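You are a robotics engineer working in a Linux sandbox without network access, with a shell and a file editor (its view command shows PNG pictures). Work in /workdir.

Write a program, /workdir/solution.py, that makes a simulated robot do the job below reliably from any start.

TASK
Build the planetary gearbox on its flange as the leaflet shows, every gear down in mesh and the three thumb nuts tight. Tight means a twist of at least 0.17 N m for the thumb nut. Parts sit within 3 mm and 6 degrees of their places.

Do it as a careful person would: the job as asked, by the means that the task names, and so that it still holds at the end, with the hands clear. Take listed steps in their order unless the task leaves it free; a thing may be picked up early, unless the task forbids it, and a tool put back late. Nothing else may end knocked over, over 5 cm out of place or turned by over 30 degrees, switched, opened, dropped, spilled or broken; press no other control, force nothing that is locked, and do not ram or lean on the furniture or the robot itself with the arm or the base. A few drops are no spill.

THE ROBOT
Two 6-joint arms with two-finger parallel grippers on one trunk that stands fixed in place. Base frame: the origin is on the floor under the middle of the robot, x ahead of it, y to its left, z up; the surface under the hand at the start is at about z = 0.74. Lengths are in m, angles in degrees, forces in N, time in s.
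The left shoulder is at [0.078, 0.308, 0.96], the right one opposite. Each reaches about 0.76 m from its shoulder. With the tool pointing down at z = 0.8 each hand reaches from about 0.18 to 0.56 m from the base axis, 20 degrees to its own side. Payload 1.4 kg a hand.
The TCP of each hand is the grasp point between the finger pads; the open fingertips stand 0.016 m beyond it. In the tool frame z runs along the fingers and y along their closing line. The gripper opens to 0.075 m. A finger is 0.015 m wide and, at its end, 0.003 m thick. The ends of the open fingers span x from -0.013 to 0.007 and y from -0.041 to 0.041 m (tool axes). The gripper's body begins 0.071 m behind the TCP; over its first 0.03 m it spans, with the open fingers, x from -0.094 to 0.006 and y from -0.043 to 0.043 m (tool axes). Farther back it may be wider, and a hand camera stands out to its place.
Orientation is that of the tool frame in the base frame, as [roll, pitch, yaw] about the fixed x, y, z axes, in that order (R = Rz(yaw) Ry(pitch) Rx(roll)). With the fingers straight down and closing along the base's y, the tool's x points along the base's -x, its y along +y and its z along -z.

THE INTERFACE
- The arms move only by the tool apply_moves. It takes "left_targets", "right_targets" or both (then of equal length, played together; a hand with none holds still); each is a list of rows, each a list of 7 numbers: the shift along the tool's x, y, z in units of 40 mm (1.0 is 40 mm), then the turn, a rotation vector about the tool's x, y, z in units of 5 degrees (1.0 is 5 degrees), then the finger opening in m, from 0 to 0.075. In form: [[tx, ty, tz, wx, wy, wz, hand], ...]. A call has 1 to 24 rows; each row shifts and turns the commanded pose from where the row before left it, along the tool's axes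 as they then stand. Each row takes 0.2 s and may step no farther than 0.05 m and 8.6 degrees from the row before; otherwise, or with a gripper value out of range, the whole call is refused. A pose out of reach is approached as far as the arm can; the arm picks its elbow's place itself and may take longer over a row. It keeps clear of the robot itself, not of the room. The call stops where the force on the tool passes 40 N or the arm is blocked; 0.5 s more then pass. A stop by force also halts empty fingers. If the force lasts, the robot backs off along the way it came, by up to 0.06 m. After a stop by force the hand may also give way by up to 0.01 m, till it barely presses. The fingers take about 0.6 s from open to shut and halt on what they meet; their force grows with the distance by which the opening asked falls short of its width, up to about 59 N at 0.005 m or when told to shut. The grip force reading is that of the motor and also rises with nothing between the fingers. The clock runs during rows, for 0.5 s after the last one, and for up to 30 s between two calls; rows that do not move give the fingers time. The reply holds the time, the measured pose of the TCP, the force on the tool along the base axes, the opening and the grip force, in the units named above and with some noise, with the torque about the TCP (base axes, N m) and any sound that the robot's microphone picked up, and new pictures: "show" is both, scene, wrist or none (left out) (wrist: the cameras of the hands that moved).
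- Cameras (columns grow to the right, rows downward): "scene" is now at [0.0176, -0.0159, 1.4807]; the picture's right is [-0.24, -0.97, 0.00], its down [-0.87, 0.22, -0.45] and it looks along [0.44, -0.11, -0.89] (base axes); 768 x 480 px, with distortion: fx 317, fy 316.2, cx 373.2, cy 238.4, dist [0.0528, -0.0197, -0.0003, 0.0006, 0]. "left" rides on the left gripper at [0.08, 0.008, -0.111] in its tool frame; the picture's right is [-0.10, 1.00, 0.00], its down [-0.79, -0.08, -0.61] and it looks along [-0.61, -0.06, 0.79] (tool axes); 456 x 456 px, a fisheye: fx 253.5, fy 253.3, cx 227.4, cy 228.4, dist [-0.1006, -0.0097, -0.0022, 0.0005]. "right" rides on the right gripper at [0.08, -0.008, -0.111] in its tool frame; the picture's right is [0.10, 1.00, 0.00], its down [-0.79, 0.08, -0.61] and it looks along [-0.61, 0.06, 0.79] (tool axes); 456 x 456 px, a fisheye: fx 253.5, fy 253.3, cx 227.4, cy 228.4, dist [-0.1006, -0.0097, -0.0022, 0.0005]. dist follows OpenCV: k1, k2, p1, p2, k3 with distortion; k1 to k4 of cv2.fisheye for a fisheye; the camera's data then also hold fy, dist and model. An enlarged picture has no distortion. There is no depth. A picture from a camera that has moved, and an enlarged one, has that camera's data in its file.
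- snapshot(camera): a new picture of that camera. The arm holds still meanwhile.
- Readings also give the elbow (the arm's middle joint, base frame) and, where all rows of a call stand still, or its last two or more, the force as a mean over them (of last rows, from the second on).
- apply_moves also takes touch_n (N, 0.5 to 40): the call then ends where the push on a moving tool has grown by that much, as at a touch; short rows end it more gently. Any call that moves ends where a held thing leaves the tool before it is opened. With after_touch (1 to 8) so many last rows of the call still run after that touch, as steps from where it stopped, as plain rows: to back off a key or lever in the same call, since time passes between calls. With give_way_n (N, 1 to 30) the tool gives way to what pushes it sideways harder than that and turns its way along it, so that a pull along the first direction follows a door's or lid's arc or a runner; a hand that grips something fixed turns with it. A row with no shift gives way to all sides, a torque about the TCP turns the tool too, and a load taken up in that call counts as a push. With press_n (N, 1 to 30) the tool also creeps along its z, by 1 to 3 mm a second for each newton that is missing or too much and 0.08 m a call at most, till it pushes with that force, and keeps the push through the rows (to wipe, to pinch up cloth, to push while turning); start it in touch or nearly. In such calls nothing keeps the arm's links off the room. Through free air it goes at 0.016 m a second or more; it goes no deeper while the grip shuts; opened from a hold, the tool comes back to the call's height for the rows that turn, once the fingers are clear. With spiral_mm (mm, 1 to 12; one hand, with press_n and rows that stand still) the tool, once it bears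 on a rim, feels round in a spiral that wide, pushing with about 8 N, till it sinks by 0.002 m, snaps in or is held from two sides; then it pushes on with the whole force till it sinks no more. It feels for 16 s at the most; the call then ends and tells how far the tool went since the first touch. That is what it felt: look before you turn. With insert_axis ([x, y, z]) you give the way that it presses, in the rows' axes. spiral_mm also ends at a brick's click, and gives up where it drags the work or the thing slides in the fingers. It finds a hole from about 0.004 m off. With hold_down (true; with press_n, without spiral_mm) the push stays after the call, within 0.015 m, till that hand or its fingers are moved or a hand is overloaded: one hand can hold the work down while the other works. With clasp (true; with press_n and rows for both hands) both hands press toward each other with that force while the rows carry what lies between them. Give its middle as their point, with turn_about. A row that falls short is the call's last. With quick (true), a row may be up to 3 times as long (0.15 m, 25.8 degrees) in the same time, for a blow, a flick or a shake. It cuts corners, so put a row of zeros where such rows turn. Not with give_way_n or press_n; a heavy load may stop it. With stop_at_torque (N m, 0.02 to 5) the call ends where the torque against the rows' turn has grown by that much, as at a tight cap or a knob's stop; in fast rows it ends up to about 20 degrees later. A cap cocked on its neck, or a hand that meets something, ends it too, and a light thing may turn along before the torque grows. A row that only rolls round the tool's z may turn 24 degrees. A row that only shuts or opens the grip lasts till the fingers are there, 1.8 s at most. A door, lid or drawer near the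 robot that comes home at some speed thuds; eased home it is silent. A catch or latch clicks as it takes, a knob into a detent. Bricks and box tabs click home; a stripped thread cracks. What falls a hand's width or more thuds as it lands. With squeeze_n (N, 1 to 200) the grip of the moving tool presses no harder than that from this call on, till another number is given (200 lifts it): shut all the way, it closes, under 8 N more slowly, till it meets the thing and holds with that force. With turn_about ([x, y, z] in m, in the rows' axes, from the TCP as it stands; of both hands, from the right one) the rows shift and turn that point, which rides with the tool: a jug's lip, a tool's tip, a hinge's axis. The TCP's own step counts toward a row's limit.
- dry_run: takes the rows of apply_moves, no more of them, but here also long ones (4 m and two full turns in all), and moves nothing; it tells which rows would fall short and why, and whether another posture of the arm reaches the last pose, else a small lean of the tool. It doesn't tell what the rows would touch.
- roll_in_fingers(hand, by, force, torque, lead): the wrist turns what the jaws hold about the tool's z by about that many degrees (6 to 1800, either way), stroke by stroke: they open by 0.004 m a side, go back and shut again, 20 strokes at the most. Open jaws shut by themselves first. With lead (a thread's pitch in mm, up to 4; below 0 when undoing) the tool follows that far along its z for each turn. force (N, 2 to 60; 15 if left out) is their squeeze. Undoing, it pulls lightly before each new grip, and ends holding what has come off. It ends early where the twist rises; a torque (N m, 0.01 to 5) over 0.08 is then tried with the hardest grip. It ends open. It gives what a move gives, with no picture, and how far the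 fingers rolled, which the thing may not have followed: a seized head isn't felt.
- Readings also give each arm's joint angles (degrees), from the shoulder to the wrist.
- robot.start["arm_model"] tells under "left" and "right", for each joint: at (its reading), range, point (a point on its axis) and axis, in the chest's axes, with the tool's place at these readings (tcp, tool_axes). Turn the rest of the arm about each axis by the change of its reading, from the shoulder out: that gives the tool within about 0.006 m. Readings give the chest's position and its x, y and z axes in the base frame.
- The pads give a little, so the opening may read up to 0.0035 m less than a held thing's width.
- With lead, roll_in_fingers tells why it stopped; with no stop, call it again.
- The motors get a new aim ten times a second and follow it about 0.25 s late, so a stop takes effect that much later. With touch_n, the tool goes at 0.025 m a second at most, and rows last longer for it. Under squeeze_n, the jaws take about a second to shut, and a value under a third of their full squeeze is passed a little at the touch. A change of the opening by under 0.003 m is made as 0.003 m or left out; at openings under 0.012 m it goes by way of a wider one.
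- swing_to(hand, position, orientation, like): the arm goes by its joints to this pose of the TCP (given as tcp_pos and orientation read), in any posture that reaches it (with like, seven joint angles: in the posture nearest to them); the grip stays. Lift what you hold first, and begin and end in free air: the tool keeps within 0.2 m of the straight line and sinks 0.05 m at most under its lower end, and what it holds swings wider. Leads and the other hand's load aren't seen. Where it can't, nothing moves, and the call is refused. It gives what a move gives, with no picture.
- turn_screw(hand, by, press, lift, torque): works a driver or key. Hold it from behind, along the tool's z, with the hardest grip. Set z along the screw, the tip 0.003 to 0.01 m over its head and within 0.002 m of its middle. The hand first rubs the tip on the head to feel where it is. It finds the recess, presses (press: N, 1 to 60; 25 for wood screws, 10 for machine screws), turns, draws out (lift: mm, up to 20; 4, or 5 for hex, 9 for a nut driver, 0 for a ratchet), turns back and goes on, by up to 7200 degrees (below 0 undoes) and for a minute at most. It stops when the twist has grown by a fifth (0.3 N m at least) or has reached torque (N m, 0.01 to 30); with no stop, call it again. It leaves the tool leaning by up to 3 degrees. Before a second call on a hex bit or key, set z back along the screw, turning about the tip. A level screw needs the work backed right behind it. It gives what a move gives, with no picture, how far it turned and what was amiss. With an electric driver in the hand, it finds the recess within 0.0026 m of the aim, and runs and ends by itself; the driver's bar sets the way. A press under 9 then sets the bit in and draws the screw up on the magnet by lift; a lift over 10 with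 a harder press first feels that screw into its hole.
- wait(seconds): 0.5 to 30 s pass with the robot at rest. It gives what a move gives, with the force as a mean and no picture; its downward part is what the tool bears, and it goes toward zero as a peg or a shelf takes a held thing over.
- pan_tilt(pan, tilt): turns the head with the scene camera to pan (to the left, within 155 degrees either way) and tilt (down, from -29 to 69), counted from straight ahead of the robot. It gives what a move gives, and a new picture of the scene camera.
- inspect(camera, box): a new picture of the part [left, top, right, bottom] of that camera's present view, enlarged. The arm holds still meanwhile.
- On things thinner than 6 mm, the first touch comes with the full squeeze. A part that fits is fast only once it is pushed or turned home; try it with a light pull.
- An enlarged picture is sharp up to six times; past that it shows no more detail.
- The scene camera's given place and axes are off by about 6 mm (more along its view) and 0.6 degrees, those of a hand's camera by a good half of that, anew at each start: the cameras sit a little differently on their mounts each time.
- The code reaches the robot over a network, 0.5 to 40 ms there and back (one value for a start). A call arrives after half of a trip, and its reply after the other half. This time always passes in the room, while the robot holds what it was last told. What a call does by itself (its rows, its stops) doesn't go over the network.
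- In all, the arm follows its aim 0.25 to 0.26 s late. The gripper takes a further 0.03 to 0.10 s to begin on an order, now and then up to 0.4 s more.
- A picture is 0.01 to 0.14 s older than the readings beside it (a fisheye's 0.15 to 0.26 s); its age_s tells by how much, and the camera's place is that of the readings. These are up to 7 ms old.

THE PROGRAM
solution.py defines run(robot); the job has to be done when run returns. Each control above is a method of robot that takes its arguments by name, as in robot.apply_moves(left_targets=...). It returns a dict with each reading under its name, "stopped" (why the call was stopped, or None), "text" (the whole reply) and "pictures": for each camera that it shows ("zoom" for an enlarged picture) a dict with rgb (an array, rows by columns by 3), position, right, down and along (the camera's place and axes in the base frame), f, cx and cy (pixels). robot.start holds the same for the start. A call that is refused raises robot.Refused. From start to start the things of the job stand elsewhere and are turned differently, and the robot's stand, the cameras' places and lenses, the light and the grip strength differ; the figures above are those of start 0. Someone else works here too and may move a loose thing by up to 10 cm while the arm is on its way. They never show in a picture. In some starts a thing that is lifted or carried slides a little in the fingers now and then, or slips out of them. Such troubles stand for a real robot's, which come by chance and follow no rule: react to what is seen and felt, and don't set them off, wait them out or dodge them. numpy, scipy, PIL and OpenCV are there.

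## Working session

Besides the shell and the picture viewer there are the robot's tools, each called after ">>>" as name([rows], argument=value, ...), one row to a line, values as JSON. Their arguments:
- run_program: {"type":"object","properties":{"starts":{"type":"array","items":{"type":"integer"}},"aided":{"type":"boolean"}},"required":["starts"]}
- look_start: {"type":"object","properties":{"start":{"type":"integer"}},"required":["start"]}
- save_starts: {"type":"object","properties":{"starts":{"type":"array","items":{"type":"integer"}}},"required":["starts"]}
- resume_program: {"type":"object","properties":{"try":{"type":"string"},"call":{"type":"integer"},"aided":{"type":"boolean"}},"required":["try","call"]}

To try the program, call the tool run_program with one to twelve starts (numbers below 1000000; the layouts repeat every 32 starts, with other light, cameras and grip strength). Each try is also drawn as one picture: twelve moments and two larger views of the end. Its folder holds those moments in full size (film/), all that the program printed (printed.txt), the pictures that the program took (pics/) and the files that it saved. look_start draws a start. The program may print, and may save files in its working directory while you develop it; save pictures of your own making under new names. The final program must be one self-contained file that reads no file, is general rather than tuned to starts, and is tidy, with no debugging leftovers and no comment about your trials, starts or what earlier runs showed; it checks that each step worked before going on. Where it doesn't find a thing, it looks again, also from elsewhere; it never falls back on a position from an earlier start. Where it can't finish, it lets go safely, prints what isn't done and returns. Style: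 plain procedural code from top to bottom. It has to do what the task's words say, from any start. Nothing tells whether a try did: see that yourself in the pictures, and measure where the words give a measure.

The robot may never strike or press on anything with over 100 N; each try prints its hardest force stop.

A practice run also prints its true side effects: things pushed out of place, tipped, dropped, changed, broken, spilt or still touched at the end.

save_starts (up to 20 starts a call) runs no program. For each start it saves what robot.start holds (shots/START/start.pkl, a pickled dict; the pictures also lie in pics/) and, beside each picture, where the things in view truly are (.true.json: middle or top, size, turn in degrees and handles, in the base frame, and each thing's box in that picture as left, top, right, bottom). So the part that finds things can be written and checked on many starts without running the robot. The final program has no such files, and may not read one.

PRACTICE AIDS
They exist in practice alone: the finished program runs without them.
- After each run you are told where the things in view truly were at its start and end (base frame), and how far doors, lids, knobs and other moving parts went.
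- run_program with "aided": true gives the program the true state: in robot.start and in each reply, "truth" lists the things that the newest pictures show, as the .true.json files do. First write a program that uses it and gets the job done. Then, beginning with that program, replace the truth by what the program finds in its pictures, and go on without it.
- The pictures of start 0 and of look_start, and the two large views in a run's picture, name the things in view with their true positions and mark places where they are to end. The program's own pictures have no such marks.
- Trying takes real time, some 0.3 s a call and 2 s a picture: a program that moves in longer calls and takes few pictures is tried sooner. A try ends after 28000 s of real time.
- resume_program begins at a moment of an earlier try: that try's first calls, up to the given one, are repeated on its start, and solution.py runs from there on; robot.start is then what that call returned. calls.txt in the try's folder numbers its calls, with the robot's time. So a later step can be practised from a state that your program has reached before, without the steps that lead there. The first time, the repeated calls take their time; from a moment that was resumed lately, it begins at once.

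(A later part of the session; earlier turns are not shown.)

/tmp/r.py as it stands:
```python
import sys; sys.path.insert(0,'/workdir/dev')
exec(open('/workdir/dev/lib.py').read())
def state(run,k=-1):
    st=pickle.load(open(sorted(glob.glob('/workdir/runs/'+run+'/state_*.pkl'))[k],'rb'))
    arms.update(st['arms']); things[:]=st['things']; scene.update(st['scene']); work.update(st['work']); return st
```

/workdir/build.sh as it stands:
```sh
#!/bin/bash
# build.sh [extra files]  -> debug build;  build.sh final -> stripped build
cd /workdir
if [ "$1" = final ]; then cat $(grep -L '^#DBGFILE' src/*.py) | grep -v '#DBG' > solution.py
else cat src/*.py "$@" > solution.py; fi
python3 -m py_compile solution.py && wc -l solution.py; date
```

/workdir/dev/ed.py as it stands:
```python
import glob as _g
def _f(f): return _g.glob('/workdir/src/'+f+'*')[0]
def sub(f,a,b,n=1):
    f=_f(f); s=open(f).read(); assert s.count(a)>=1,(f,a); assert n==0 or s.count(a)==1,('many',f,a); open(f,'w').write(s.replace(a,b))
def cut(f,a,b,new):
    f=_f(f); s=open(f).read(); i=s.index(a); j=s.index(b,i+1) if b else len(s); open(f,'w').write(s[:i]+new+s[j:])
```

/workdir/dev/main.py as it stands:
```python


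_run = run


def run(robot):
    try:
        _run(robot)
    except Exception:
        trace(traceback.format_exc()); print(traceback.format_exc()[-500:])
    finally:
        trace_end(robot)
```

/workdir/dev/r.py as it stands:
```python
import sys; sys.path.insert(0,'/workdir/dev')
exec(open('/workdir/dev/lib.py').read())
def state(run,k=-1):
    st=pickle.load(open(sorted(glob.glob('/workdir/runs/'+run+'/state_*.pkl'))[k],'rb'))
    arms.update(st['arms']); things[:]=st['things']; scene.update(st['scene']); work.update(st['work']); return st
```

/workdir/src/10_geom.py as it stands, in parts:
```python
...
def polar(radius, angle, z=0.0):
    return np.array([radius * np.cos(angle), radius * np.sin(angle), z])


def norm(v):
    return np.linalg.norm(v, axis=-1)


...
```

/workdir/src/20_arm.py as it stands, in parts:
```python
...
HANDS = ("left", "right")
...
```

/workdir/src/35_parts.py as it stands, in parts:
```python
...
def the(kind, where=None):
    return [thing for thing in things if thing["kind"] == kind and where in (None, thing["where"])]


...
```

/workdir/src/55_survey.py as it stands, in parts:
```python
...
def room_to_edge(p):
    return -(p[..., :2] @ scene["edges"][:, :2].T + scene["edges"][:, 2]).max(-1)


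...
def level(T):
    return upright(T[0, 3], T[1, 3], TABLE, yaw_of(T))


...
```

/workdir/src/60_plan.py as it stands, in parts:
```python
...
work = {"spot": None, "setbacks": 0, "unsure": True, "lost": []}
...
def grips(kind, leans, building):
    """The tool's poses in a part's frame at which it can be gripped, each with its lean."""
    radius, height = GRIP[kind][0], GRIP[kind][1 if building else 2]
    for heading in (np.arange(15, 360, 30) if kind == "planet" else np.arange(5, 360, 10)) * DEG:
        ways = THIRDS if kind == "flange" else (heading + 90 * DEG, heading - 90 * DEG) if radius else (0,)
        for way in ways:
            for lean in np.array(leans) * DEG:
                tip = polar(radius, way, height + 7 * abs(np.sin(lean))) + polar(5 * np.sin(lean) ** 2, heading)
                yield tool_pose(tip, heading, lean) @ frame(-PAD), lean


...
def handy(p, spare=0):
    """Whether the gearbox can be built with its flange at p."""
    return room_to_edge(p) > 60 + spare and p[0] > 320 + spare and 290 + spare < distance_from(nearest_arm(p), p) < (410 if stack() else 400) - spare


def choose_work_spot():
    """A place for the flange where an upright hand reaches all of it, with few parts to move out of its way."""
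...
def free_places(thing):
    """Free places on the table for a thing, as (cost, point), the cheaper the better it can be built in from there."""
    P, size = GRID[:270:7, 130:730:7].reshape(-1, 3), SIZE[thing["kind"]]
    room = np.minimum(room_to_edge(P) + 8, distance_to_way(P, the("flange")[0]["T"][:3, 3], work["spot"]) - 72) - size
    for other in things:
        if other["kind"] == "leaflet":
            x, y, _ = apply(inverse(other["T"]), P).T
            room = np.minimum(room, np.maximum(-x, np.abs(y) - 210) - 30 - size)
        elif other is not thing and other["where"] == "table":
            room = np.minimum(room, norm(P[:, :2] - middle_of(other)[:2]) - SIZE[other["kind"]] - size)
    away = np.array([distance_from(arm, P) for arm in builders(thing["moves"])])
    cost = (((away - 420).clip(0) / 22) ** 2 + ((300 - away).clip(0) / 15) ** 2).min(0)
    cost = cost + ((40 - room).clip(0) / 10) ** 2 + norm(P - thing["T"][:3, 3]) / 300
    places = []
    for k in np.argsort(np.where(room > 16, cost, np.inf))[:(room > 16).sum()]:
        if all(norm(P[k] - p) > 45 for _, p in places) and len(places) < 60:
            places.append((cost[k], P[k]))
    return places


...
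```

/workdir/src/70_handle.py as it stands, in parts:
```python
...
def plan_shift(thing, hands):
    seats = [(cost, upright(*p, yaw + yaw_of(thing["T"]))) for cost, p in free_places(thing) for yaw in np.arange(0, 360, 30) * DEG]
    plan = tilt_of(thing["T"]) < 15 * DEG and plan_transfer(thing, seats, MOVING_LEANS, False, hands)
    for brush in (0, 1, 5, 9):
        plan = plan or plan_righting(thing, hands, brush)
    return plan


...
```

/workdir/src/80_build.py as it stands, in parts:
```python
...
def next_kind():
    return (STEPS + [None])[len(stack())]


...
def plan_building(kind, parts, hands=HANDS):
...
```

View /tmp/p.png

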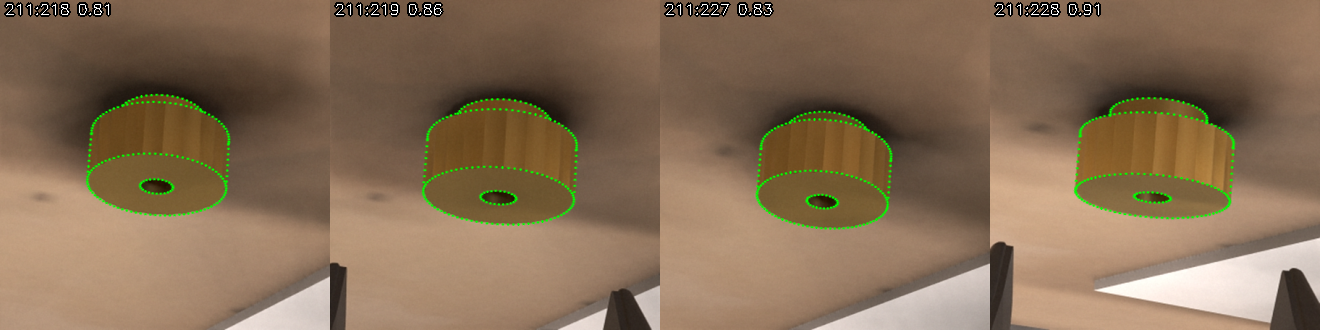

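```bash
cd /workdir && cp -r src old/src_run032 && python3 - <<'E'
exec(open('/workdir/dev/ed.py').read())
sub('60','polar(5 * np.sin(lean) ** 2, heading)','polar(8 * np.sin(lean) ** 2, heading)')
sub('60','''    cost = cost + ((40 - room).clip(0) / 10) ** 2 + norm(P - thing["T"][:3, 3]) / 300
''','''    cost += ((40 - room).clip(0) / 10) ** 2 + ((110 - room_to_edge(P)).clip(0) / 40) ** 2 + norm(P - thing["T"][:3, 3]) / 300
''')
E
./build.sh dev/main.py; cat > /tmp/t.py <<'E'
exec(open('/workdir/dev/r.py').read())
import re
for run in sys.argv[1:]:
    L=open('/workdir/runs/'+run+'/log.txt').read().split('\n'); files=sorted(glob.glob('/workdir/runs/'+run+'/state_*.pkl'))
    cp=None
    for l in L:
        if 'CHECKPOINT' in l: cp=int(l.split()[3])
        if 'SHIFT' in l and 'tilt 0.00 to' in l:
            k=[i for i,f in enumerate(files) if int(f[-8:-4].lstrip('_'))==cp][0]
            state(run,k); kind=l.split()[3]; a,b=[np.array(x.split(),float) for x in re.findall(r'\[(.*?)\]',l)]
            th=min(the(kind),key=lambda t:norm(t['T'][:2,3]-a))
            if work['spot'] is None: work['spot']=choose_work_spot()
            plan=plan_shift(th,HANDS)
            S=plan[2]; ok=''
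            if kind==next_kind() and handy(the('flange')[0]['T'][:3,3]):
                th['T']=level(S); ok='buildable' if plan_building(kind,[th]) else 'NOT'
            print(run[-3:],kind,a.round(),'was',b.round(),int(room_to_edge(b)),'now',S[:2,3].round(),int(room_to_edge(S[:3,3])),ok,flush=True)
E
python3 /tmp/t.py 032_start213 031_start181 032_start211 032_start210 031_start169
```

```text
2610 solution.py
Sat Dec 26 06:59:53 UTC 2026
213 red [371. 137.] was [386. 408.] 58 now [428. 408.] 100 
213 bush [467. 146.] was [442. 478.] 114 now [442. 478.] 114 
213 cover [404.  -5.] was [414. 590.] 84 now [414. 590.] 84 
213 ring [626. 218.] was [400.   2.] 72 now [414.   2.] 86 buildableTraceback (most recent call last):
  File "/tmp/t.py", line 13, in <module>
    plan=plan_shift(th,HANDS)
  File "/workdir/src/70_handle.py", line 250, in plan_shift
    seats = [(cost, upright(*p, yaw + yaw_of(thing["T"]))) for cost, p in free_places(thing) for yaw in np.arange(0, 360, 30) * DEG]
                                                                          ~~~~~~~~~~~^^^^^^^
  File "/workdir/src/60_plan.py", line 295, in free_places
    away = np.array([distance_from(arm, P) for arm in builders(thing["moves"])])
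                                                               ~~~~~^^^^^^^^^
KeyError: 'moves'
```

```bash
cd /workdir && cat build.sh && ./build.sh final && wc -l solution.py && python3 -m py_compile solution.py && python3 dev/unused.py; sed -n 1,80p solution.py
```

```text
#!/bin/bash
# build.sh [extra files]  -> debug build;  build.sh final -> stripped build
cd /workdir
if [ "$1" = final ]; then cat $(grep -L '^#DBGFILE' src/*.py) | grep -v '#DBG' > solution.py
else cat src/*.py "$@" > solution.py; fi
python3 -m py_compile solution.py && wc -l solution.py; date
2470 solution.py
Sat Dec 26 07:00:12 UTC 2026
2470 solution.py
unused top ['run']
UNDEFINED top j
UNDEFINED top kind
UNDEFINED top s
UNDEFINED top x
UNDEFINED top z
UNDEFINED top y
['Pixels per mm.', 'fisheye', 'maps', 'arm_model', '_finger_force', 'radial', 'rgb', ' ', "can't be got at", 'readings', 'chest position', '_width', '_moment', 'ij', 'no ', ' was found', 'build in the ', 'tighten a nut', '.', 'position', 'Not done: ', 'tcp', 'axis', '_joint angles', '_tcp_pos', '_targets', 'lying', 'range', 'point', '_orientation', ', ', 'tool_axes', 'down', 'along']
"""Builds the planetary gearbox of the leaflet on its flange."""
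import functools

import cv2
import numpy as np
from scipy.spatial import ConvexHull
from scipy.spatial.transform import Rotation


# ---------------------------------------------------------------- geometry (mm and radians)

DEG = np.pi / 180
UP = np.array([0.0, 0.0, 1.0])


def turn(vector):
    return cv2.Rodrigues(np.asarray(vector, float))[0]


def turn_vector(R):
    return Rotation.from_matrix(R).as_rotvec()


def frame(p=(0, 0, 0), R=np.eye(3)):
    T = np.eye(4)
    T[:3, :3], T[:3, 3] = R, p
    return T


def upright(x=0.0, y=0.0, z=0.0, yaw=0.0):
    return frame((x, y, z), turn((0, 0, yaw)))


def inverse(T):
    return frame(-T[:3, :3].T @ T[:3, 3], T[:3, :3].T)


def apply(T, P):
    return np.asarray(P, float) @ T[:3, :3].T + T[:3, 3]


def shifted(T, d):
    return frame(T[:3, 3] + d, T[:3, :3])


def nudged(T, d):
    """T shifted by d[:3] and turned about its own origin by d[3:], both in the outer frame's axes."""
    return frame(T[:3, 3] + d[:3], turn(d[3:]) @ T[:3, :3])


def difference(A, B):
    """The nudge that takes B to A."""
    return np.r_[A[:3, 3] - B[:3, 3], turn_vector(A[:3, :3] @ B[:3, :3].T)]


def yaw_of(T):
    return np.arctan2(T[1, 0] - T[0, 1], T[0, 0] + T[1, 1])


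def tilt_of(T):
    return np.arccos(np.clip(T[2, 2], -1, 1))


def wrap(angle, period=2 * np.pi):
    return (angle + period / 2) % period - period / 2


def polar(radius, angle, z=0.0):
    return np.array([radius * np.cos(angle), radius * np.sin(angle), z])


def norm(v):
    return np.linalg.norm(v, axis=-1)


def unit(v):
    return v / np.maximum(norm(v), 1e-12)[..., None]


# ---------------------------------------------------------------- the arms: where they are
```

```bash
cd /workdir && mkdir -p old && cp solution.py old/final_033.py && rm -rf old/src_run033 && cp -r src old/src_run033 && grep -n -i "truth\|dbg\|pickle\|open(" solution.py | head
```

```text
1085:def left_open(eye):
1232:    unexplained = {colour: cells * left_open(eye) for colour, cells in maps.items()}
```

>>> run_program(starts=[22,23,24,25,26,27,28,29,30,31])

```text
start 22: the program ran to its end; ended at 1227 s after 848 calls; force stops 0; side effects: none; picture: runs/033_start22/film.png
truly, at the start (base frame, m): gearbox flange middle [0.429, -0.022, 0.791], turned -102.0 degrees; bronze bush middle [0.382, 0.169, 0.749], turned 27.0 degrees; blue output carrier middle [0.414, 0.359, 0.763], turned 87.0 degrees; orange sun carrier middle [0.305, -0.28, 0.76], turned 151.0 degrees; ring gear middle [0.55, 0.215, 0.753], turned -87.0 degrees; planet gear middle [0.282, 0.279, 0.749], turned -146.0 degrees; planet gear middle [0.429, 0.088, 0.749], turned -171.0 degrees; planet gear middle [0.506, 0.113, 0.749], turned 75.0 degrees; ring gear middle [0.427, -0.237, 0.753], turned 109.0 degrees; planet gear middle [0.61, -0.371, 0.749], turned -17.0 degrees; planet gear middle [0.221, -0.23, 0.749], turned 47.0 degrees; planet gear middle [0.506, -0.361, 0.749],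 turned 117.0 degrees; red sun gear middle [0.252, -0.156, 0.764], turned -128.0 degrees; gearbox cover middle [0.276, -0.01, 0.753], turned -75.0 degrees; thumb nut middle [0.483, -0.468, 0.746], turned 158.0 degrees; thumb nut middle [0.312, -0.134, 0.746], turned -71.0 degrees
truly, at the end (base frame, m): gearbox flange middle [0.353, -0.061, 0.791], turned -149.0 degrees; bronze bush middle [0.353, -0.061, 0.759], turned 36.0 degrees; blue output carrier middle [0.353, -0.06, 0.769], turned 14.0 degrees; orange sun carrier middle [0.352, -0.061, 0.798], turned -159.0 degrees; ring gear middle [0.356, -0.066, 0.799], turned -149.0 degrees; planet gear middle [0.329, -0.057, 0.811], turned -129.0 degrees; planet gear middle [0.336, -0.077, 0.785], turned -142.0 degrees; planet gear middle [0.376, -0.067, 0.785], turned 39.0 degrees; ring gear middle [0.347, -0.061, 0.773], turned 92.0 degrees; planet gear middle [0.61, -0.371, 0.749], turned -17.0 degrees; planet gear middle [0.221, -0.23, 0.749], turned 47.0 degrees; planet gear middle [0.347, -0.037, 0.785], turned 155.0 degrees; red sun gear middle [0.252, -0.156, 0.764], turned -128.0 degrees; gearbox cover middle [0.338, -0.423, 0.753], turned -165.0 degrees; thumb nut middle [0.483, -0.468, 0.746], turned 158.0 degrees; thumb nut middle [0.312, -0.134, 0.746], turned -71.0 degrees
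Setback: the hand could not get down to the work
Setback: the arm was stopped on its way
Setback: the arm was stopped on its way
Setback: the arm was stopped on its way
Setback: the arm was stopped on its way
Setback: the arm was stopped on its way
Setback: the arm was stopped on its way
Setback: the arm was stopped on its way
Setback: the arm was stopped on its way
Setback: the arm was stopped on its way
Setback: the arm was stopped on its way
Setback: the arm was stopped on its way
Not done: build in the planet, build in the planet, build in the red, build in the cover, build in the nut, build in the nut, build in the nut, tighten a nut, tighten a nut, tighten a nut.

start 23: the program ran to its end; ended at 2091 s after 1326 calls; force stops 0; side effects: none; picture: runs/033_start23/film.png
truly, at the start (base frame, m): gearbox flange middle [0.453, 0.022, 0.791], turned -74.0 degrees; bronze bush middle [0.5, 0.42, 0.749], turned -58.0 degrees; blue output carrier middle [0.276, 0.433, 0.763], turned -4.0 degrees; orange sun carrier middle [0.301, -0.089, 0.76], turned -179.0 degrees; ring gear middle [0.454, 0.205, 0.753], turned 177.0 degrees; planet gear middle [0.359, 0.147, 0.749], turned 59.0 degrees; planet gear middle [0.493, 0.358, 0.749], turned -144.0 degrees; planet gear middle [0.472, 0.303, 0.749], turned 110.0 degrees; ring gear middle [0.411, -0.129, 0.753], turned -102.0 degrees; planet gear middle [0.414, -0.219, 0.749], turned -92.0 degrees; planet gear middle [0.257, -0.393, 0.749], turned 46.0 degrees; planet gear middle [0.509, -0.195, 0.749], turned 62.0 degrees; red sun gear middle [0.251, 0.16, 0.764], turned -136.0 degrees; gearbox cover middle [0.293, 0.034, 0.753], turned -15.0 degrees; thumb nut middle [0.306, -0.302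, 0.746], turned 131.0 degrees; thumb nut middle [0.441, -0.328, 0.746], turned 169.0 degrees
truly, at the end (base frame, m): gearbox flange middle [0.359, 0.084, 0.791], turned -18.0 degrees; bronze bush middle [0.359, 0.084, 0.759], turned -54.0 degrees; blue output carrier middle [0.359, 0.084, 0.769], turned -81.0 degrees; orange sun carrier middle [0.359, 0.085, 0.798], turned -180.0 degrees; ring gear middle [0.353, 0.083, 0.773], turned 102.0 degrees; planet gear middle [0.38, 0.097, 0.811], turned 96.0 degrees; planet gear middle [0.344, 0.103, 0.785], turned 167.0 degrees; planet gear middle [0.383, 0.088, 0.785], turned 108.0 degrees; ring gear middle [0.364, 0.08, 0.799], turned -138.0 degrees; planet gear middle [0.35, 0.061, 0.785], turned -13.0 degrees; planet gear middle [0.338, 0.097, 0.811], turned -175.0 degrees; planet gear middle [0.359, 0.06, 0.811], turned 94.0 degrees; red sun gear middle [0.36, 0.084, 0.826], turned -125.0 degrees; gearbox cover middle [0.362, 0.089, 0.825], turned -18.0 degrees; thumb nut middle [0.312, 0.073, 0.833], turned 146.0 degrees; thumb nut middle [0.392, 0.047, 0.833], turned -173.0 degrees
The gearbox is built and its nuts are tight.

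start 24: the program ran to its end; ended at 2164 s after 1398 calls; force stops 0; side effects: none; picture: runs/033_start24/film.png
truly, at the start (base frame, m): gearbox flange middle [0.424, -0.046, 0.791], turned 140.0 degrees; bronze bush middle [0.401, 0.274, 0.749], turned -119.0 degrees; blue output carrier middle [0.253, 0.065, 0.763], turned 153.0 degrees; orange sun carrier middle [0.37, -0.472, 0.76], turned -161.0 degrees; ring gear middle [0.282, 0.301, 0.753], turned 21.0 degrees; planet gear middle [0.458, 0.204, 0.749], turned 40.0 degrees; planet gear middle [0.584, 0.255, 0.749], turned -119.0 degrees; planet gear middle [0.533, 0.172, 0.749], turned 17.0 degrees; ring gear middle [0.437, -0.218, 0.753], turned 94.0 degrees; planet gear middle [0.46, -0.343, 0.749], turned -134.0 degrees; planet gear middle [0.27, -0.213, 0.749], turned -13.0 degrees; planet gear middle [0.253, -0.436, 0.749], turned -124.0 degrees; red sun gear middle [0.356, 0.08, 0.764], turned -63.0 degrees; gearbox cover middle [0.265, -0.081, 0.753], turned 0.0 degrees; thumb nut middle [0.536, -0.408, 0.746], turned 2.0 degrees; thumb nut middle [0.335, -0.217, 0.746], turned 107.0 degrees
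truly, at the end (base frame, m): gearbox flange middle [0.352, -0.075, 0.791], turned 117.0 degrees; bronze bush middle [0.352, -0.075, 0.759], turned 98.0 degrees; blue output carrier middle [0.352, -0.075, 0.769], turned 178.0 degrees; orange sun carrier middle [0.351, -0.074, 0.798], turned -54.0 degrees; ring gear middle [0.346, -0.078, 0.799], turned 117.0 degrees; planet gear middle [0.354, -0.098, 0.811], turned -53.0 degrees; planet gear middle [0.329, -0.064, 0.811], turned -111.0 degrees; planet gear middle [0.371, -0.06, 0.811], turned 10.0 degrees; ring gear middle [0.346, -0.077, 0.773], turned 116.0 degrees; planet gear middle [0.351, -0.099, 0.785], turned -33.0 degrees; planet gear middle [0.373, -0.064, 0.785], turned -41.0 degrees; planet gear middle [0.331, -0.062, 0.785], turned -6.0 degrees; red sun gear middle [0.352, -0.075, 0.826], turned -88.0 degrees; gearbox cover middle [0.353, -0.068, 0.825], turned -4.0 degrees; thumb nut middle [0.308, -0.097, 0.833], turned 28.0 degrees; thumb nut middle [0.393, -0.102, 0.833], turned 93.0 degrees
The gearbox is built and its nuts are tight.

start 25: the program ran to its end; ended at 2634 s after 1711 calls; force stops 0; side effects: none; picture: runs/033_start25/film.png
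truly, at the start (base frame, m): gearbox flange middle [0.568, 0.072, 0.791], turned 78.0 degrees; bronze bush middle [0.658, 0.361, 0.749], turned 74.0 degrees; blue output carrier middle [0.474, 0.44, 0.763], turned 105.0 degrees; orange sun carrier middle [0.467, -0.138, 0.76], turned -101.0 degrees; ring gear middle [0.643, 0.251, 0.753], turned -110.0 degrees; planet gear middle [0.528, 0.202, 0.749], turned -45.0 degrees; planet gear middle [0.462, 0.112, 0.749], turned 96.0 degrees; planet gear middle [0.384, 0.089, 0.749], turned 165.0 degrees; ring gear middle [0.592, -0.123, 0.753], turned -77.0 degrees; planet gear middle [0.471, -0.386, 0.749], turned 159.0 degrees; planet gear middle [0.68, -0.263, 0.749], turned -22.0 degrees; planet gear middle [0.752, -0.273, 0.749], turned -172.0 degrees; red sun gear middle [0.382, 0.199, 0.764], turned -160.0 degrees; gearbox cover middle [0.415, -0.015, 0.753], turned -102.0 degrees; thumb nut middle [0.383, -0.151, 0.746], turned -53.0 degrees; thumb nut middle [0.551, -0.225, 0.746], turned -19.0 degrees
truly, at the end (base frame, m): gearbox flange middle [0.426, -0.157, 0.791], turned 54.0 degrees; bronze bush middle [0.426, -0.158, 0.759], turned -1.0 degrees; blue output carrier middle [0.426, -0.158, 0.769], turned 86.0 degrees; orange sun carrier middle [0.426, -0.157, 0.798], turned -123.0 degrees; ring gear middle [0.426, -0.164, 0.799], turned 174.0 degrees; planet gear middle [0.446, -0.17, 0.811], turned -39.0 degrees; planet gear middle [0.402, -0.156, 0.785], turned 27.0 degrees; planet gear middle [0.437, -0.179, 0.785], turned 170.0 degrees; ring gear middle [0.432, -0.155, 0.773], turned -66.0 degrees; planet gear middle [0.44, -0.138, 0.785], turned -158.0 degrees; planet gear middle [0.427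, -0.133, 0.811], turned -14.0 degrees; planet gear middle [0.404, -0.168, 0.811], turned -158.0 degrees; red sun gear middle [0.426, -0.157, 0.826], turned 155.0 degrees; gearbox cover middle [0.432, -0.155, 0.825], turned -66.0 degrees; thumb nut middle [0.386, -0.129, 0.833], turned -47.0 degrees; thumb nut middle [0.471, -0.137, 0.833], turned -28.0 degrees
Setback: the nut is not where it was
The gearbox is built and its nuts are tight.

start 26: the program ran to its end; ended at 2064 s after 1328 calls; force stops 0; side effects: none; picture: runs/033_start26/film.png
truly, at the start (base frame, m): gearbox flange middle [0.517, -0.067, 0.791], turned -90.0 degrees; bronze bush middle [0.36, 0.025, 0.749], turned 96.0 degrees; blue output carrier middle [0.375, 0.187, 0.763], turned 170.0 degrees; orange sun carrier middle [0.38, -0.454, 0.76], turned 157.0 degrees; ring gear middle [0.577, 0.115, 0.753], turned -80.0 degrees; planet gear middle [0.466, 0.059, 0.749], turned 94.0 degrees; planet gear middle [0.356, 0.271, 0.749], turned 126.0 degrees; planet gear middle [0.535, 0.302, 0.749], turned -165.0 degrees; ring gear middle [0.531, -0.249, 0.753], turned -108.0 degrees; planet gear middle [0.468, -0.47, 0.749], turned 152.0 degrees; planet gear middle [0.329, -0.362, 0.749], turned -157.0 degrees; planet gear middle [0.608, -0.121, 0.749], turned 4.0 degrees; red sun gear middle [0.543, -0.449, 0.764], turned -19.0 degrees; gearbox cover middle [0.385, -0.18, 0.753], turned -94.0 degrees; thumb nut middle [0.505, -0.386, 0.746], turned -159.0 degrees; thumb nut middle [0.56, -0.603, 0.746], turned -36.0 degrees
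truly, at the end (base frame, m): gearbox flange middle [0.352, -0.097, 0.791], turned 146.0 degrees; bronze bush middle [0.352, -0.097, 0.759], turned 52.0 degrees; blue output carrier middle [0.352, -0.097, 0.769], turned 59.0 degrees; orange sun carrier middle [0.351, -0.098, 0.798], turned -172.0 degrees; ring gear middle [0.358, -0.098, 0.799], turned -94.0 degrees; planet gear middle [0.331, -0.084, 0.785], turned 49.0 degrees; planet gear middle [0.329, -0.088, 0.811], turned 92.0 degrees; planet gear middle [0.355, -0.121, 0.811], turned 122.0 degrees; ring gear middle [0.359, -0.097, 0.773], turned -94.0 degrees; planet gear middle [0.373, -0.085, 0.785], turned 171.0 degrees; planet gear middle [0.351, -0.121, 0.785], turned -99.0 degrees; planet gear middle [0.37, -0.083, 0.811], turned 35.0 degrees; red sun gear middle [0.352, -0.097, 0.826], turned 43.0 degrees; gearbox cover middle [0.358, -0.098, 0.825], turned -94.0 degrees; thumb nut middle [0.325, -0.138, 0.833], turned -142.0 degrees; thumb nut middle [0.401, -0.1, 0.833], turned -14.0 degrees
Setback: the blue is not where it was
The gearbox is built and its nuts are tight.

start 27: the program ran to its end; ended at 2313 s after 1457 calls; force stops 0; side effects: none; picture: runs/033_start27/film.png
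truly, at the start (base frame, m): gearbox flange middle [0.543, -0.008, 0.791], turned -85.0 degrees; bronze bush middle [0.603, 0.284, 0.749], turned 154.0 degrees; blue output carrier middle [0.387, 0.097, 0.763], turned 96.0 degrees; orange sun carrier middle [0.363, -0.316, 0.76], turned 31.0 degrees; ring gear middle [0.523, 0.167, 0.753], turned 53.0 degrees; planet gear middle [0.368, 0.284, 0.749], turned 147.0 degrees; planet gear middle [0.336, 0.401, 0.749], turned 21.0 degrees; planet gear middle [0.475, 0.313, 0.749], turned 161.0 degrees; ring gear middle [0.606, -0.217, 0.753], turned 83.0 degrees; planet gear middle [0.328, -0.129, 0.749], turned -26.0 degrees; planet gear middle [0.529, -0.404, 0.749], turned -87.0 degrees; planet gear middle [0.66, -0.36, 0.749], turned -93.0 degrees; red sun gear middle [0.439, -0.178, 0.764], turned -157.0 degrees; gearbox cover middle [0.397, -0.004, 0.753], turned -88.0 degrees; thumb nut middle [0.375, -0.119, 0.746], turned -175.0 degrees; thumb nut middle [0.504, -0.172, 0.746], turned -179.0 degrees
truly, at the end (base frame, m): gearbox flange middle [0.399, 0.104, 0.791], turned -11.0 degrees; blue output carrier middle [0.399, 0.105, 0.769], turned 93.0 degrees; orange sun carrier middle [0.399, 0.105, 0.798], turned 102.0 degrees; ring gear middle [0.401, 0.111, 0.773], turned -10.0 degrees; planet gear middle [0.375, 0.104, 0.785], turned 117.0 degrees; planet gear middle [0.412, 0.085, 0.785], turned -65.0 degrees; planet gear middle [0.411, 0.126, 0.785], turned 53.0 degrees; ring gear middle [0.393, 0.102, 0.799], turned 110.0 degrees; planet gear middle [0.415, 0.087, 0.811], turned -23.0 degrees; planet gear middle [0.376, 0.1, 0.811], turned -24.0 degrees; planet gear middle [0.407, 0.128, 0.811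], turned -24.0 degrees; red sun gear middle [0.399, 0.104, 0.826], turned -133.0 degrees; gearbox cover middle [0.404, 0.1, 0.825], turned -130.0 degrees; thumb nut middle [0.353, 0.088, 0.833], turned 177.0 degrees; thumb nut middle [0.437, 0.072, 0.833], turned -177.0 degrees; thumb nut middle [0.408, 0.152, 0.833], turned 11.0 degrees
The gearbox is built and its nuts are tight.

start 28: the program ran to its end; ended at 2249 s after 1427 calls; force stops 0; side effects: none; picture: runs/033_start28/film.png
truly, at the start (base frame, m): gearbox flange middle [0.407, 0.009, 0.791], turned 67.0 degrees; bronze bush middle [0.407, 0.387, 0.749], turned 80.0 degrees; blue output carrier middle [0.297, 0.354, 0.763], turned 177.0 degrees; orange sun carrier middle [0.26, -0.162, 0.76], turned 120.0 degrees; ring gear middle [0.473, 0.253, 0.753], turned 163.0 degrees; planet gear middle [0.394, 0.124, 0.749], turned 157.0 degrees; planet gear middle [0.482, 0.349, 0.749], turned 20.0 degrees; planet gear middle [0.341, 0.171, 0.749], turned -134.0 degrees; ring gear middle [0.392, -0.413, 0.753], turned -91.0 degrees; planet gear middle [0.441, -0.13, 0.749], turned 88.0 degrees; planet gear middle [0.427, -0.311, 0.749], turned 147.0 degrees; planet gear middle [0.569, -0.309, 0.749], turned 154.0 degrees; red sun gear middle [0.314, -0.274, 0.764], turned -104.0 degrees; gearbox cover middle [0.255, 0.04, 0.753], turned 5.0 degrees; thumb nut middle [0.296, -0.087, 0.746], turned -119.0 degrees; thumb nut middle [0.562, 0.05, 0.746], turned 160.0 degrees
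truly, at the end (base frame, m): gearbox flange middle [0.339, 0.056, 0.791], turned 83.0 degrees; bronze bush middle [0.339, 0.056, 0.759], turned 16.0 degrees; blue output carrier middle [0.339, 0.056, 0.769], turned 39.0 degrees; orange sun carrier middle [0.34, 0.057, 0.798], turned 119.0 degrees; ring gear middle [0.341, 0.051, 0.799], turned -157.0 degrees; planet gear middle [0.324, 0.075, 0.785], turned 143.0 degrees; planet gear middle [0.34, 0.081, 0.811], turned 133.0 degrees; planet gear middle [0.33, 0.034, 0.785], turned 171.0 degrees; ring gear middle [0.343, 0.061, 0.773], turned -37.0 degrees; planet gear middle [0.319, 0.045, 0.811], turned 101.0 degrees; planet gear middle [0.363, 0.061, 0.785], turned -165.0 degrees; planet gear middle [0.36, 0.045, 0.811], turned -110.0 degrees; red sun gear middle [0.339, 0.057, 0.826], turned -44.0 degrees; gearbox cover middle [0.343, 0.062, 0.825], turned -37.0 degrees; thumb nut middle [0.369, 0.095, 0.833], turned -128.0 degrees; thumb nut middle [0.358, 0.011, 0.833], turned 109.0 degrees
Setback: the blue slipped out of the fingers
Setback: the arm was stopped on its way
Setback: the ring slipped out of the fingers
Setback: the arm was stopped on its way
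The gearbox is built and its nuts are tight.

start 29: the program ran to its end; ended at 2144 s after 1397 calls; force stops 0; side effects: none; picture: runs/033_start29/film.png
truly, at the start (base frame, m): gearbox flange middle [0.474, 0.1, 0.791], turned -89.0 degrees; bronze bush middle [0.397, 0.436, 0.749], turned -139.0 degrees; blue output carrier middle [0.64, 0.303, 0.763], turned 85.0 degrees; orange sun carrier middle [0.373, -0.166, 0.76], turned 40.0 degrees; ring gear middle [0.505, 0.252, 0.753], turned -7.0 degrees; planet gear middle [0.308, 0.25, 0.749], turned 174.0 degrees; planet gear middle [0.319, 0.393, 0.749], turned -100.0 degrees; planet gear middle [0.534, 0.371, 0.749], turned 23.0 degrees; ring gear middle [0.536, -0.114, 0.753], turned -118.0 degrees; planet gear middle [0.58, -0.315, 0.749], turned 155.0 degrees; planet gear middle [0.302, -0.165, 0.749], turned 95.0 degrees; planet gear middle [0.486, -0.251, 0.749], turned -18.0 degrees; red sun gear middle [0.433, -0.002, 0.764], turned -12.0 degrees; gearbox cover middle [0.3, 0.034, 0.753], turned 149.0 degrees; thumb nut middle [0.289, -0.102, 0.746], turned 72.0 degrees; thumb nut middle [0.568, -0.239, 0.746], turned 36.0 degrees
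truly, at the end (base frame, m): gearbox flange middle [0.369, 0.069, 0.791], turned -126.0 degrees; bronze bush middle [0.368, 0.069, 0.759], turned 147.0 degrees; orange sun carrier middle [0.368, 0.07, 0.798], turned 85.0 degrees; ring gear middle [0.369, 0.076, 0.773], turned -5.0 degrees; planet gear middle [0.392, 0.073, 0.785], turned 143.0 degrees; planet gear middle [0.36, 0.046, 0.785], turned -151.0 degrees; planet gear middle [0.353, 0.088, 0.785], turned 87.0 degrees; ring gear middle [0.374, 0.065, 0.799], turned -126.0 degrees; planet gear middle [0.344, 0.073, 0.811], turned 178.0 degrees; planet gear middle [0.382, 0.089, 0.811], turned 112.0 degrees; planet gear middle [0.378, 0.048, 0.811], turned -3.0 degrees; red sun gear middle [0.368, 0.07, 0.826], turned -8.0 degrees; gearbox cover middle [0.362, 0.067, 0.825], turned 114.0 degrees; thumb nut middle [0.373, 0.118, 0.833], turned 68.0 degrees; thumb nut middle [0.409, 0.041, 0.833], turned 48.0 degrees; thumb nut middle [0.324, 0.049, 0.833], turned -33.0 degrees
The gearbox is built and its nuts are tight.

start 30: the program ran to its end; ended at 2027 s after 1295 calls; force stops 0; side effects: none; picture: runs/033_start30/film.png
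truly, at the start (base frame, m): gearbox flange middle [0.463, -0.018, 0.791], turned -84.0 degrees; bronze bush middle [0.343, -0.119, 0.749], turned 108.0 degrees; blue output carrier middle [0.27, 0.198, 0.763], turned 13.0 degrees; orange sun carrier middle [0.495, -0.169, 0.76], turned 112.0 degrees; ring gear middle [0.46, 0.198, 0.753], turned -102.0 degrees; planet gear middle [0.337, 0.334, 0.749], turned 39.0 degrees; planet gear middle [0.432, 0.354, 0.749], turned 102.0 degrees; planet gear middle [0.536, 0.101, 0.749], turned -131.0 degrees; ring gear middle [0.511, -0.453, 0.753], turned 105.0 degrees; planet gear middle [0.277, -0.335, 0.749], turned -124.0 degrees; planet gear middle [0.593, -0.258, 0.749], turned -18.0 degrees; planet gear middle [0.443, -0.352, 0.749], turned -54.0 degrees; red sun gear middle [0.576, -0.06, 0.764], turned -141.0 degrees; gearbox cover middle [0.282, 0.064, 0.753], turned -56.0 degrees; thumb nut middle [0.368, -0.208, 0.746], turned 65.0 degrees; thumb nut middle [0.394, -0.263, 0.746], turned -21.0 degrees
truly, at the end (base frame, m): gearbox flange middle [0.356, -0.11, 0.791], turned -172.0 degrees; bronze bush middle [0.356, -0.11, 0.759], turned 94.0 degrees; blue output carrier middle [0.356, -0.11, 0.769], turned 80.0 degrees; orange sun carrier middle [0.356, -0.111, 0.798], turned 112.0 degrees; ring gear middle [0.362, -0.106, 0.799], turned -52.0 degrees; planet gear middle [0.359, -0.087, 0.811], turned -20.0 degrees; planet gear middle [0.334, -0.12, 0.811], turned 8.0 degrees; planet gear middle [0.364, -0.133, 0.785], turned -163.0 degrees; ring gear middle [0.357, -0.117, 0.773], turned -172.0 degrees; planet gear middle [0.375, -0.125, 0.811], turned -142.0 degrees; planet gear middle [0.332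, -0.106, 0.785], turned -47.0 degrees; planet gear middle [0.371, -0.092, 0.785], turned -14.0 degrees; red sun gear middle [0.356, -0.111, 0.826], turned -114.0 degrees; gearbox cover middle [0.362, -0.107, 0.825], turned -52.0 degrees; thumb nut middle [0.395, -0.08, 0.833], turned 100.0 degrees; thumb nut middle [0.363, -0.159, 0.833], turned -37.0 degrees
Setback: the planet is not where it was
The gearbox is built and its nuts are tight.

start 31: the program ran to its end; ended at 2106 s after 1351 calls; force stops 0; side effects: none; picture: runs/033_start31/film.png
truly, at the start (base frame, m): gearbox flange middle [0.489, 0.144, 0.791], turned 13.0 degrees; bronze bush middle [0.407, -0.001, 0.749], turned -9.0 degrees; blue output carrier middle [0.289, 0.216, 0.763], turned 68.0 degrees; orange sun carrier middle [0.4, -0.144, 0.76], turned -21.0 degrees; ring gear middle [0.386, 0.454, 0.753], turned 105.0 degrees; planet gear middle [0.59, 0.371, 0.749], turned -63.0 degrees; planet gear middle [0.602, 0.292, 0.749], turned 108.0 degrees; planet gear middle [0.437, 0.359, 0.749], turned 161.0 degrees; ring gear middle [0.535, -0.427, 0.753], turned -96.0 degrees; planet gear middle [0.548, -0.079, 0.749], turned -74.0 degrees; planet gear middle [0.491, -0.153, 0.749], turned 142.0 degrees; planet gear middle [0.484, -0.311, 0.749], turned 4.0 degrees; red sun gear middle [0.569, -0.026, 0.764], turned -139.0 degrees; gearbox cover middle [0.347, 0.093, 0.753], turned 6.0 degrees; thumb nut middle [0.271, -0.204, 0.746], turned 102.0 degrees; thumb nut middle [0.425, -0.447, 0.746], turned 98.0 degrees
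truly, at the end (base frame, m): gearbox flange middle [0.364, 0.072, 0.791], turned 13.0 degrees; bronze bush middle [0.364, 0.072, 0.759], turned 15.0 degrees; blue output carrier middle [0.364, 0.072, 0.769], turned 57.0 degrees; orange sun carrier middle [0.364, 0.072, 0.798], turned 68.0 degrees; ring gear middle [0.363, 0.079, 0.773], turned 13.0 degrees; planet gear middle [0.385, 0.083, 0.785], turned 109.0 degrees; ring gear middle [0.363, 0.078, 0.799], turned 13.0 degrees; planet gear middle [0.383, 0.087, 0.811], turned -65.0 degrees; planet gear middle [0.367, 0.048, 0.811], turned 174.0 degrees; planet gear middle [0.342, 0.081, 0.811], turned 114.0 degrees; red sun gear middle [0.364, 0.072, 0.826], turned -99.0 degrees; gearbox cover middle [0.362, 0.078, 0.825], turned 13.0 degrees; thumb nut middle [0.353, 0.12, 0.833], turned 100.0 degrees; thumb nut middle [0.411, 0.058, 0.833], turned 138.0 degrees; thumb nut middle [0.328, 0.039, 0.833], turned -148.0 degrees; carrier holder middle [0.344, 0.255, 0.753], turned -90.0 degrees
The gearbox is built and its nuts are tight.
```

View /workdir/runs/033_start22/film.png

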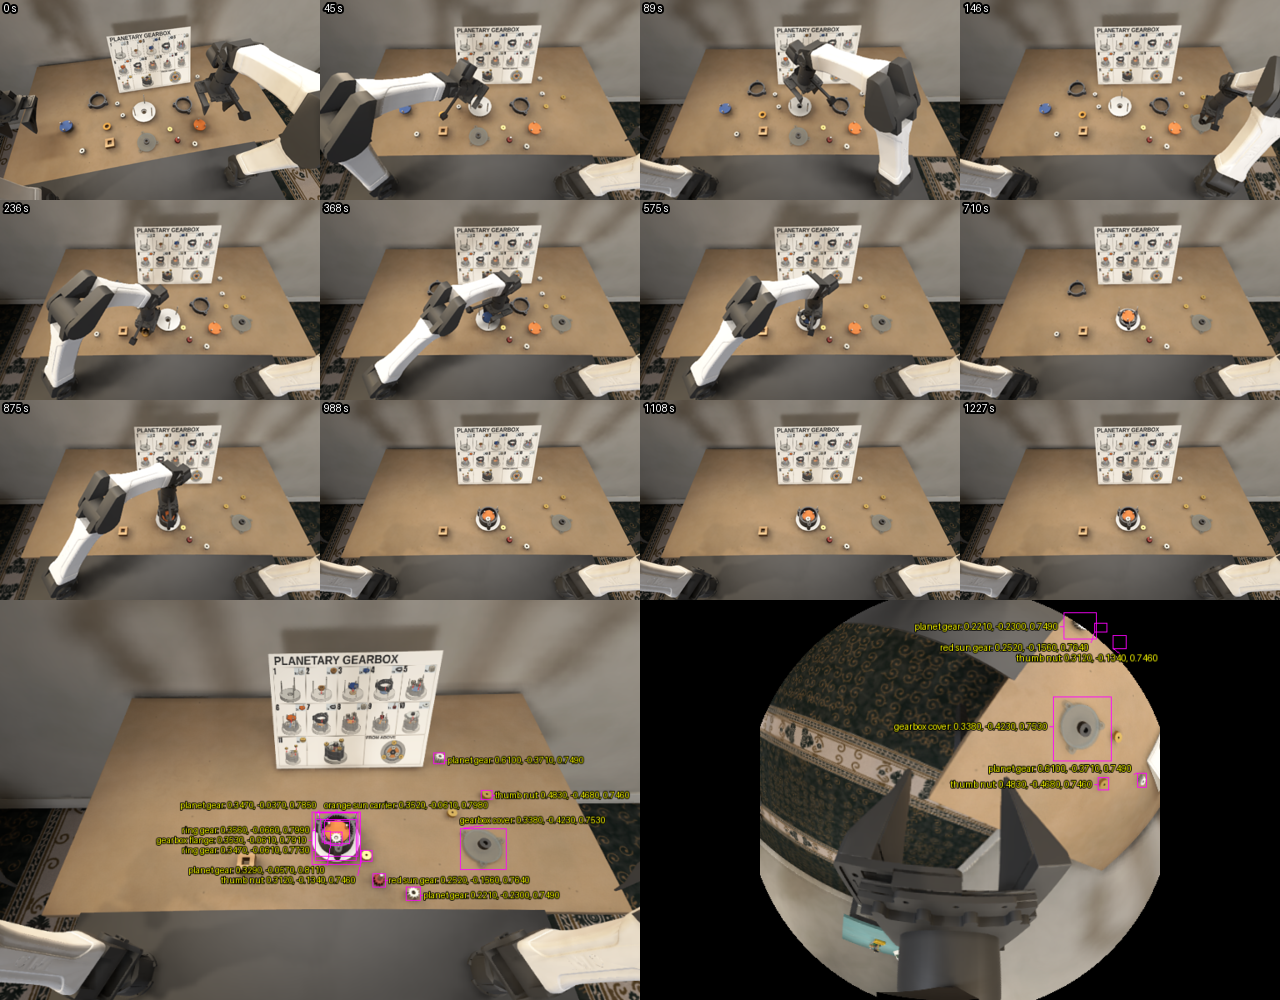

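```bash
cd /workdir && ls runs/033_start22 | head; ls runs/033_start22/pics | tail -30; tail -70 runs/033_start22/calls.txt | cut -c1-260
```

```text
calls.txt
film
film.png
pics
printed.txt
solution.py
856_zoom.json
856_zoom.png
868_scene.json
868_scene.png
869_zoom.json
869_zoom.png
870_zoom.json
870_zoom.png
871_zoom.json
871_zoom.png
872_zoom.json
872_zoom.png
873_zoom.json
873_zoom.png
874_zoom.json
874_zoom.png
886_scene.json
886_scene.png
887_zoom.json
887_zoom.png
888_zoom.json
888_zoom.png
889_zoom.json
889_zoom.png
890_zoom.json
890_zoom.png
891_zoom.json
891_zoom.png
892_zoom.json
892_zoom.png
779 1108.1 s inspect
780 1108.2 s inspect
781 1108.2 s inspect
782 1108.3 s inspect
783 1108.3 s inspect
784 1112.4 s swing_to
785 1118.0 s apply_moves
786 1121.5 s apply_moves
787 1122.3 s swing_to
788 1123.0 s swing_to
789 1125.3 s apply_moves
790 1126.3 s apply_moves
791 1127.0 s swing_to
792 1132.6 s apply_moves
793 1136.1 s apply_moves
794 1137.1 s apply_moves
795 1138.1 s pan_tilt
796 1138.2 s inspect
797 1138.2 s inspect
798 1138.3 s inspect
799 1138.3 s inspect
800 1138.4 s inspect
801 1138.4 s inspect
802 1142.5 s swing_to
803 1148.0 s apply_moves
804 1151.5 s apply_moves
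805 1152.3 s swing_to
806 1153.0 s swing_to
807 1155.4 s apply_moves
808 1156.3 s apply_moves
809 1157.0 s swing_to
810 1162.6 s apply_moves
811 1166.2 s apply_moves
812 1167.1 s apply_moves
813 1168.1 s pan_tilt
814 1168.2 s inspect
815 1168.2 s inspect
816 1168.3 s inspect
817 1168.3 s inspect
818 1168.4 s inspect
819 1168.4 s inspect
820 1172.5 s swing_to
821 1178.0 s apply_moves
822 1181.6 s apply_moves
823 1182.3 s swing_to
824 1183.1 s swing_to
825 1185.4 s apply_moves
826 1186.3 s apply_moves
827 1187.1 s swing_to
828 1192.5 s apply_moves
829 1196.1 s apply_moves
830 1197.0 s apply_moves
831 1198.0 s pan_tilt
832 1198.1 s inspect
833 1198.1 s inspect
834 1198.2 s inspect
835 1198.2 s inspect
836 1198.3 s inspect
837 1198.3 s inspect
838 1202.3 s swing_to
839 1208.0 s apply_moves
840 1211.6 s apply_moves
841 1212.3 s swing_to
842 1213.1 s swing_to
843 1215.4 s apply_moves
844 1216.4 s apply_moves
845 1217.1 s swing_to
846 1222.5 s apply_moves
847 1226.3 s apply_moves
848 1227.2 s apply_moves
```

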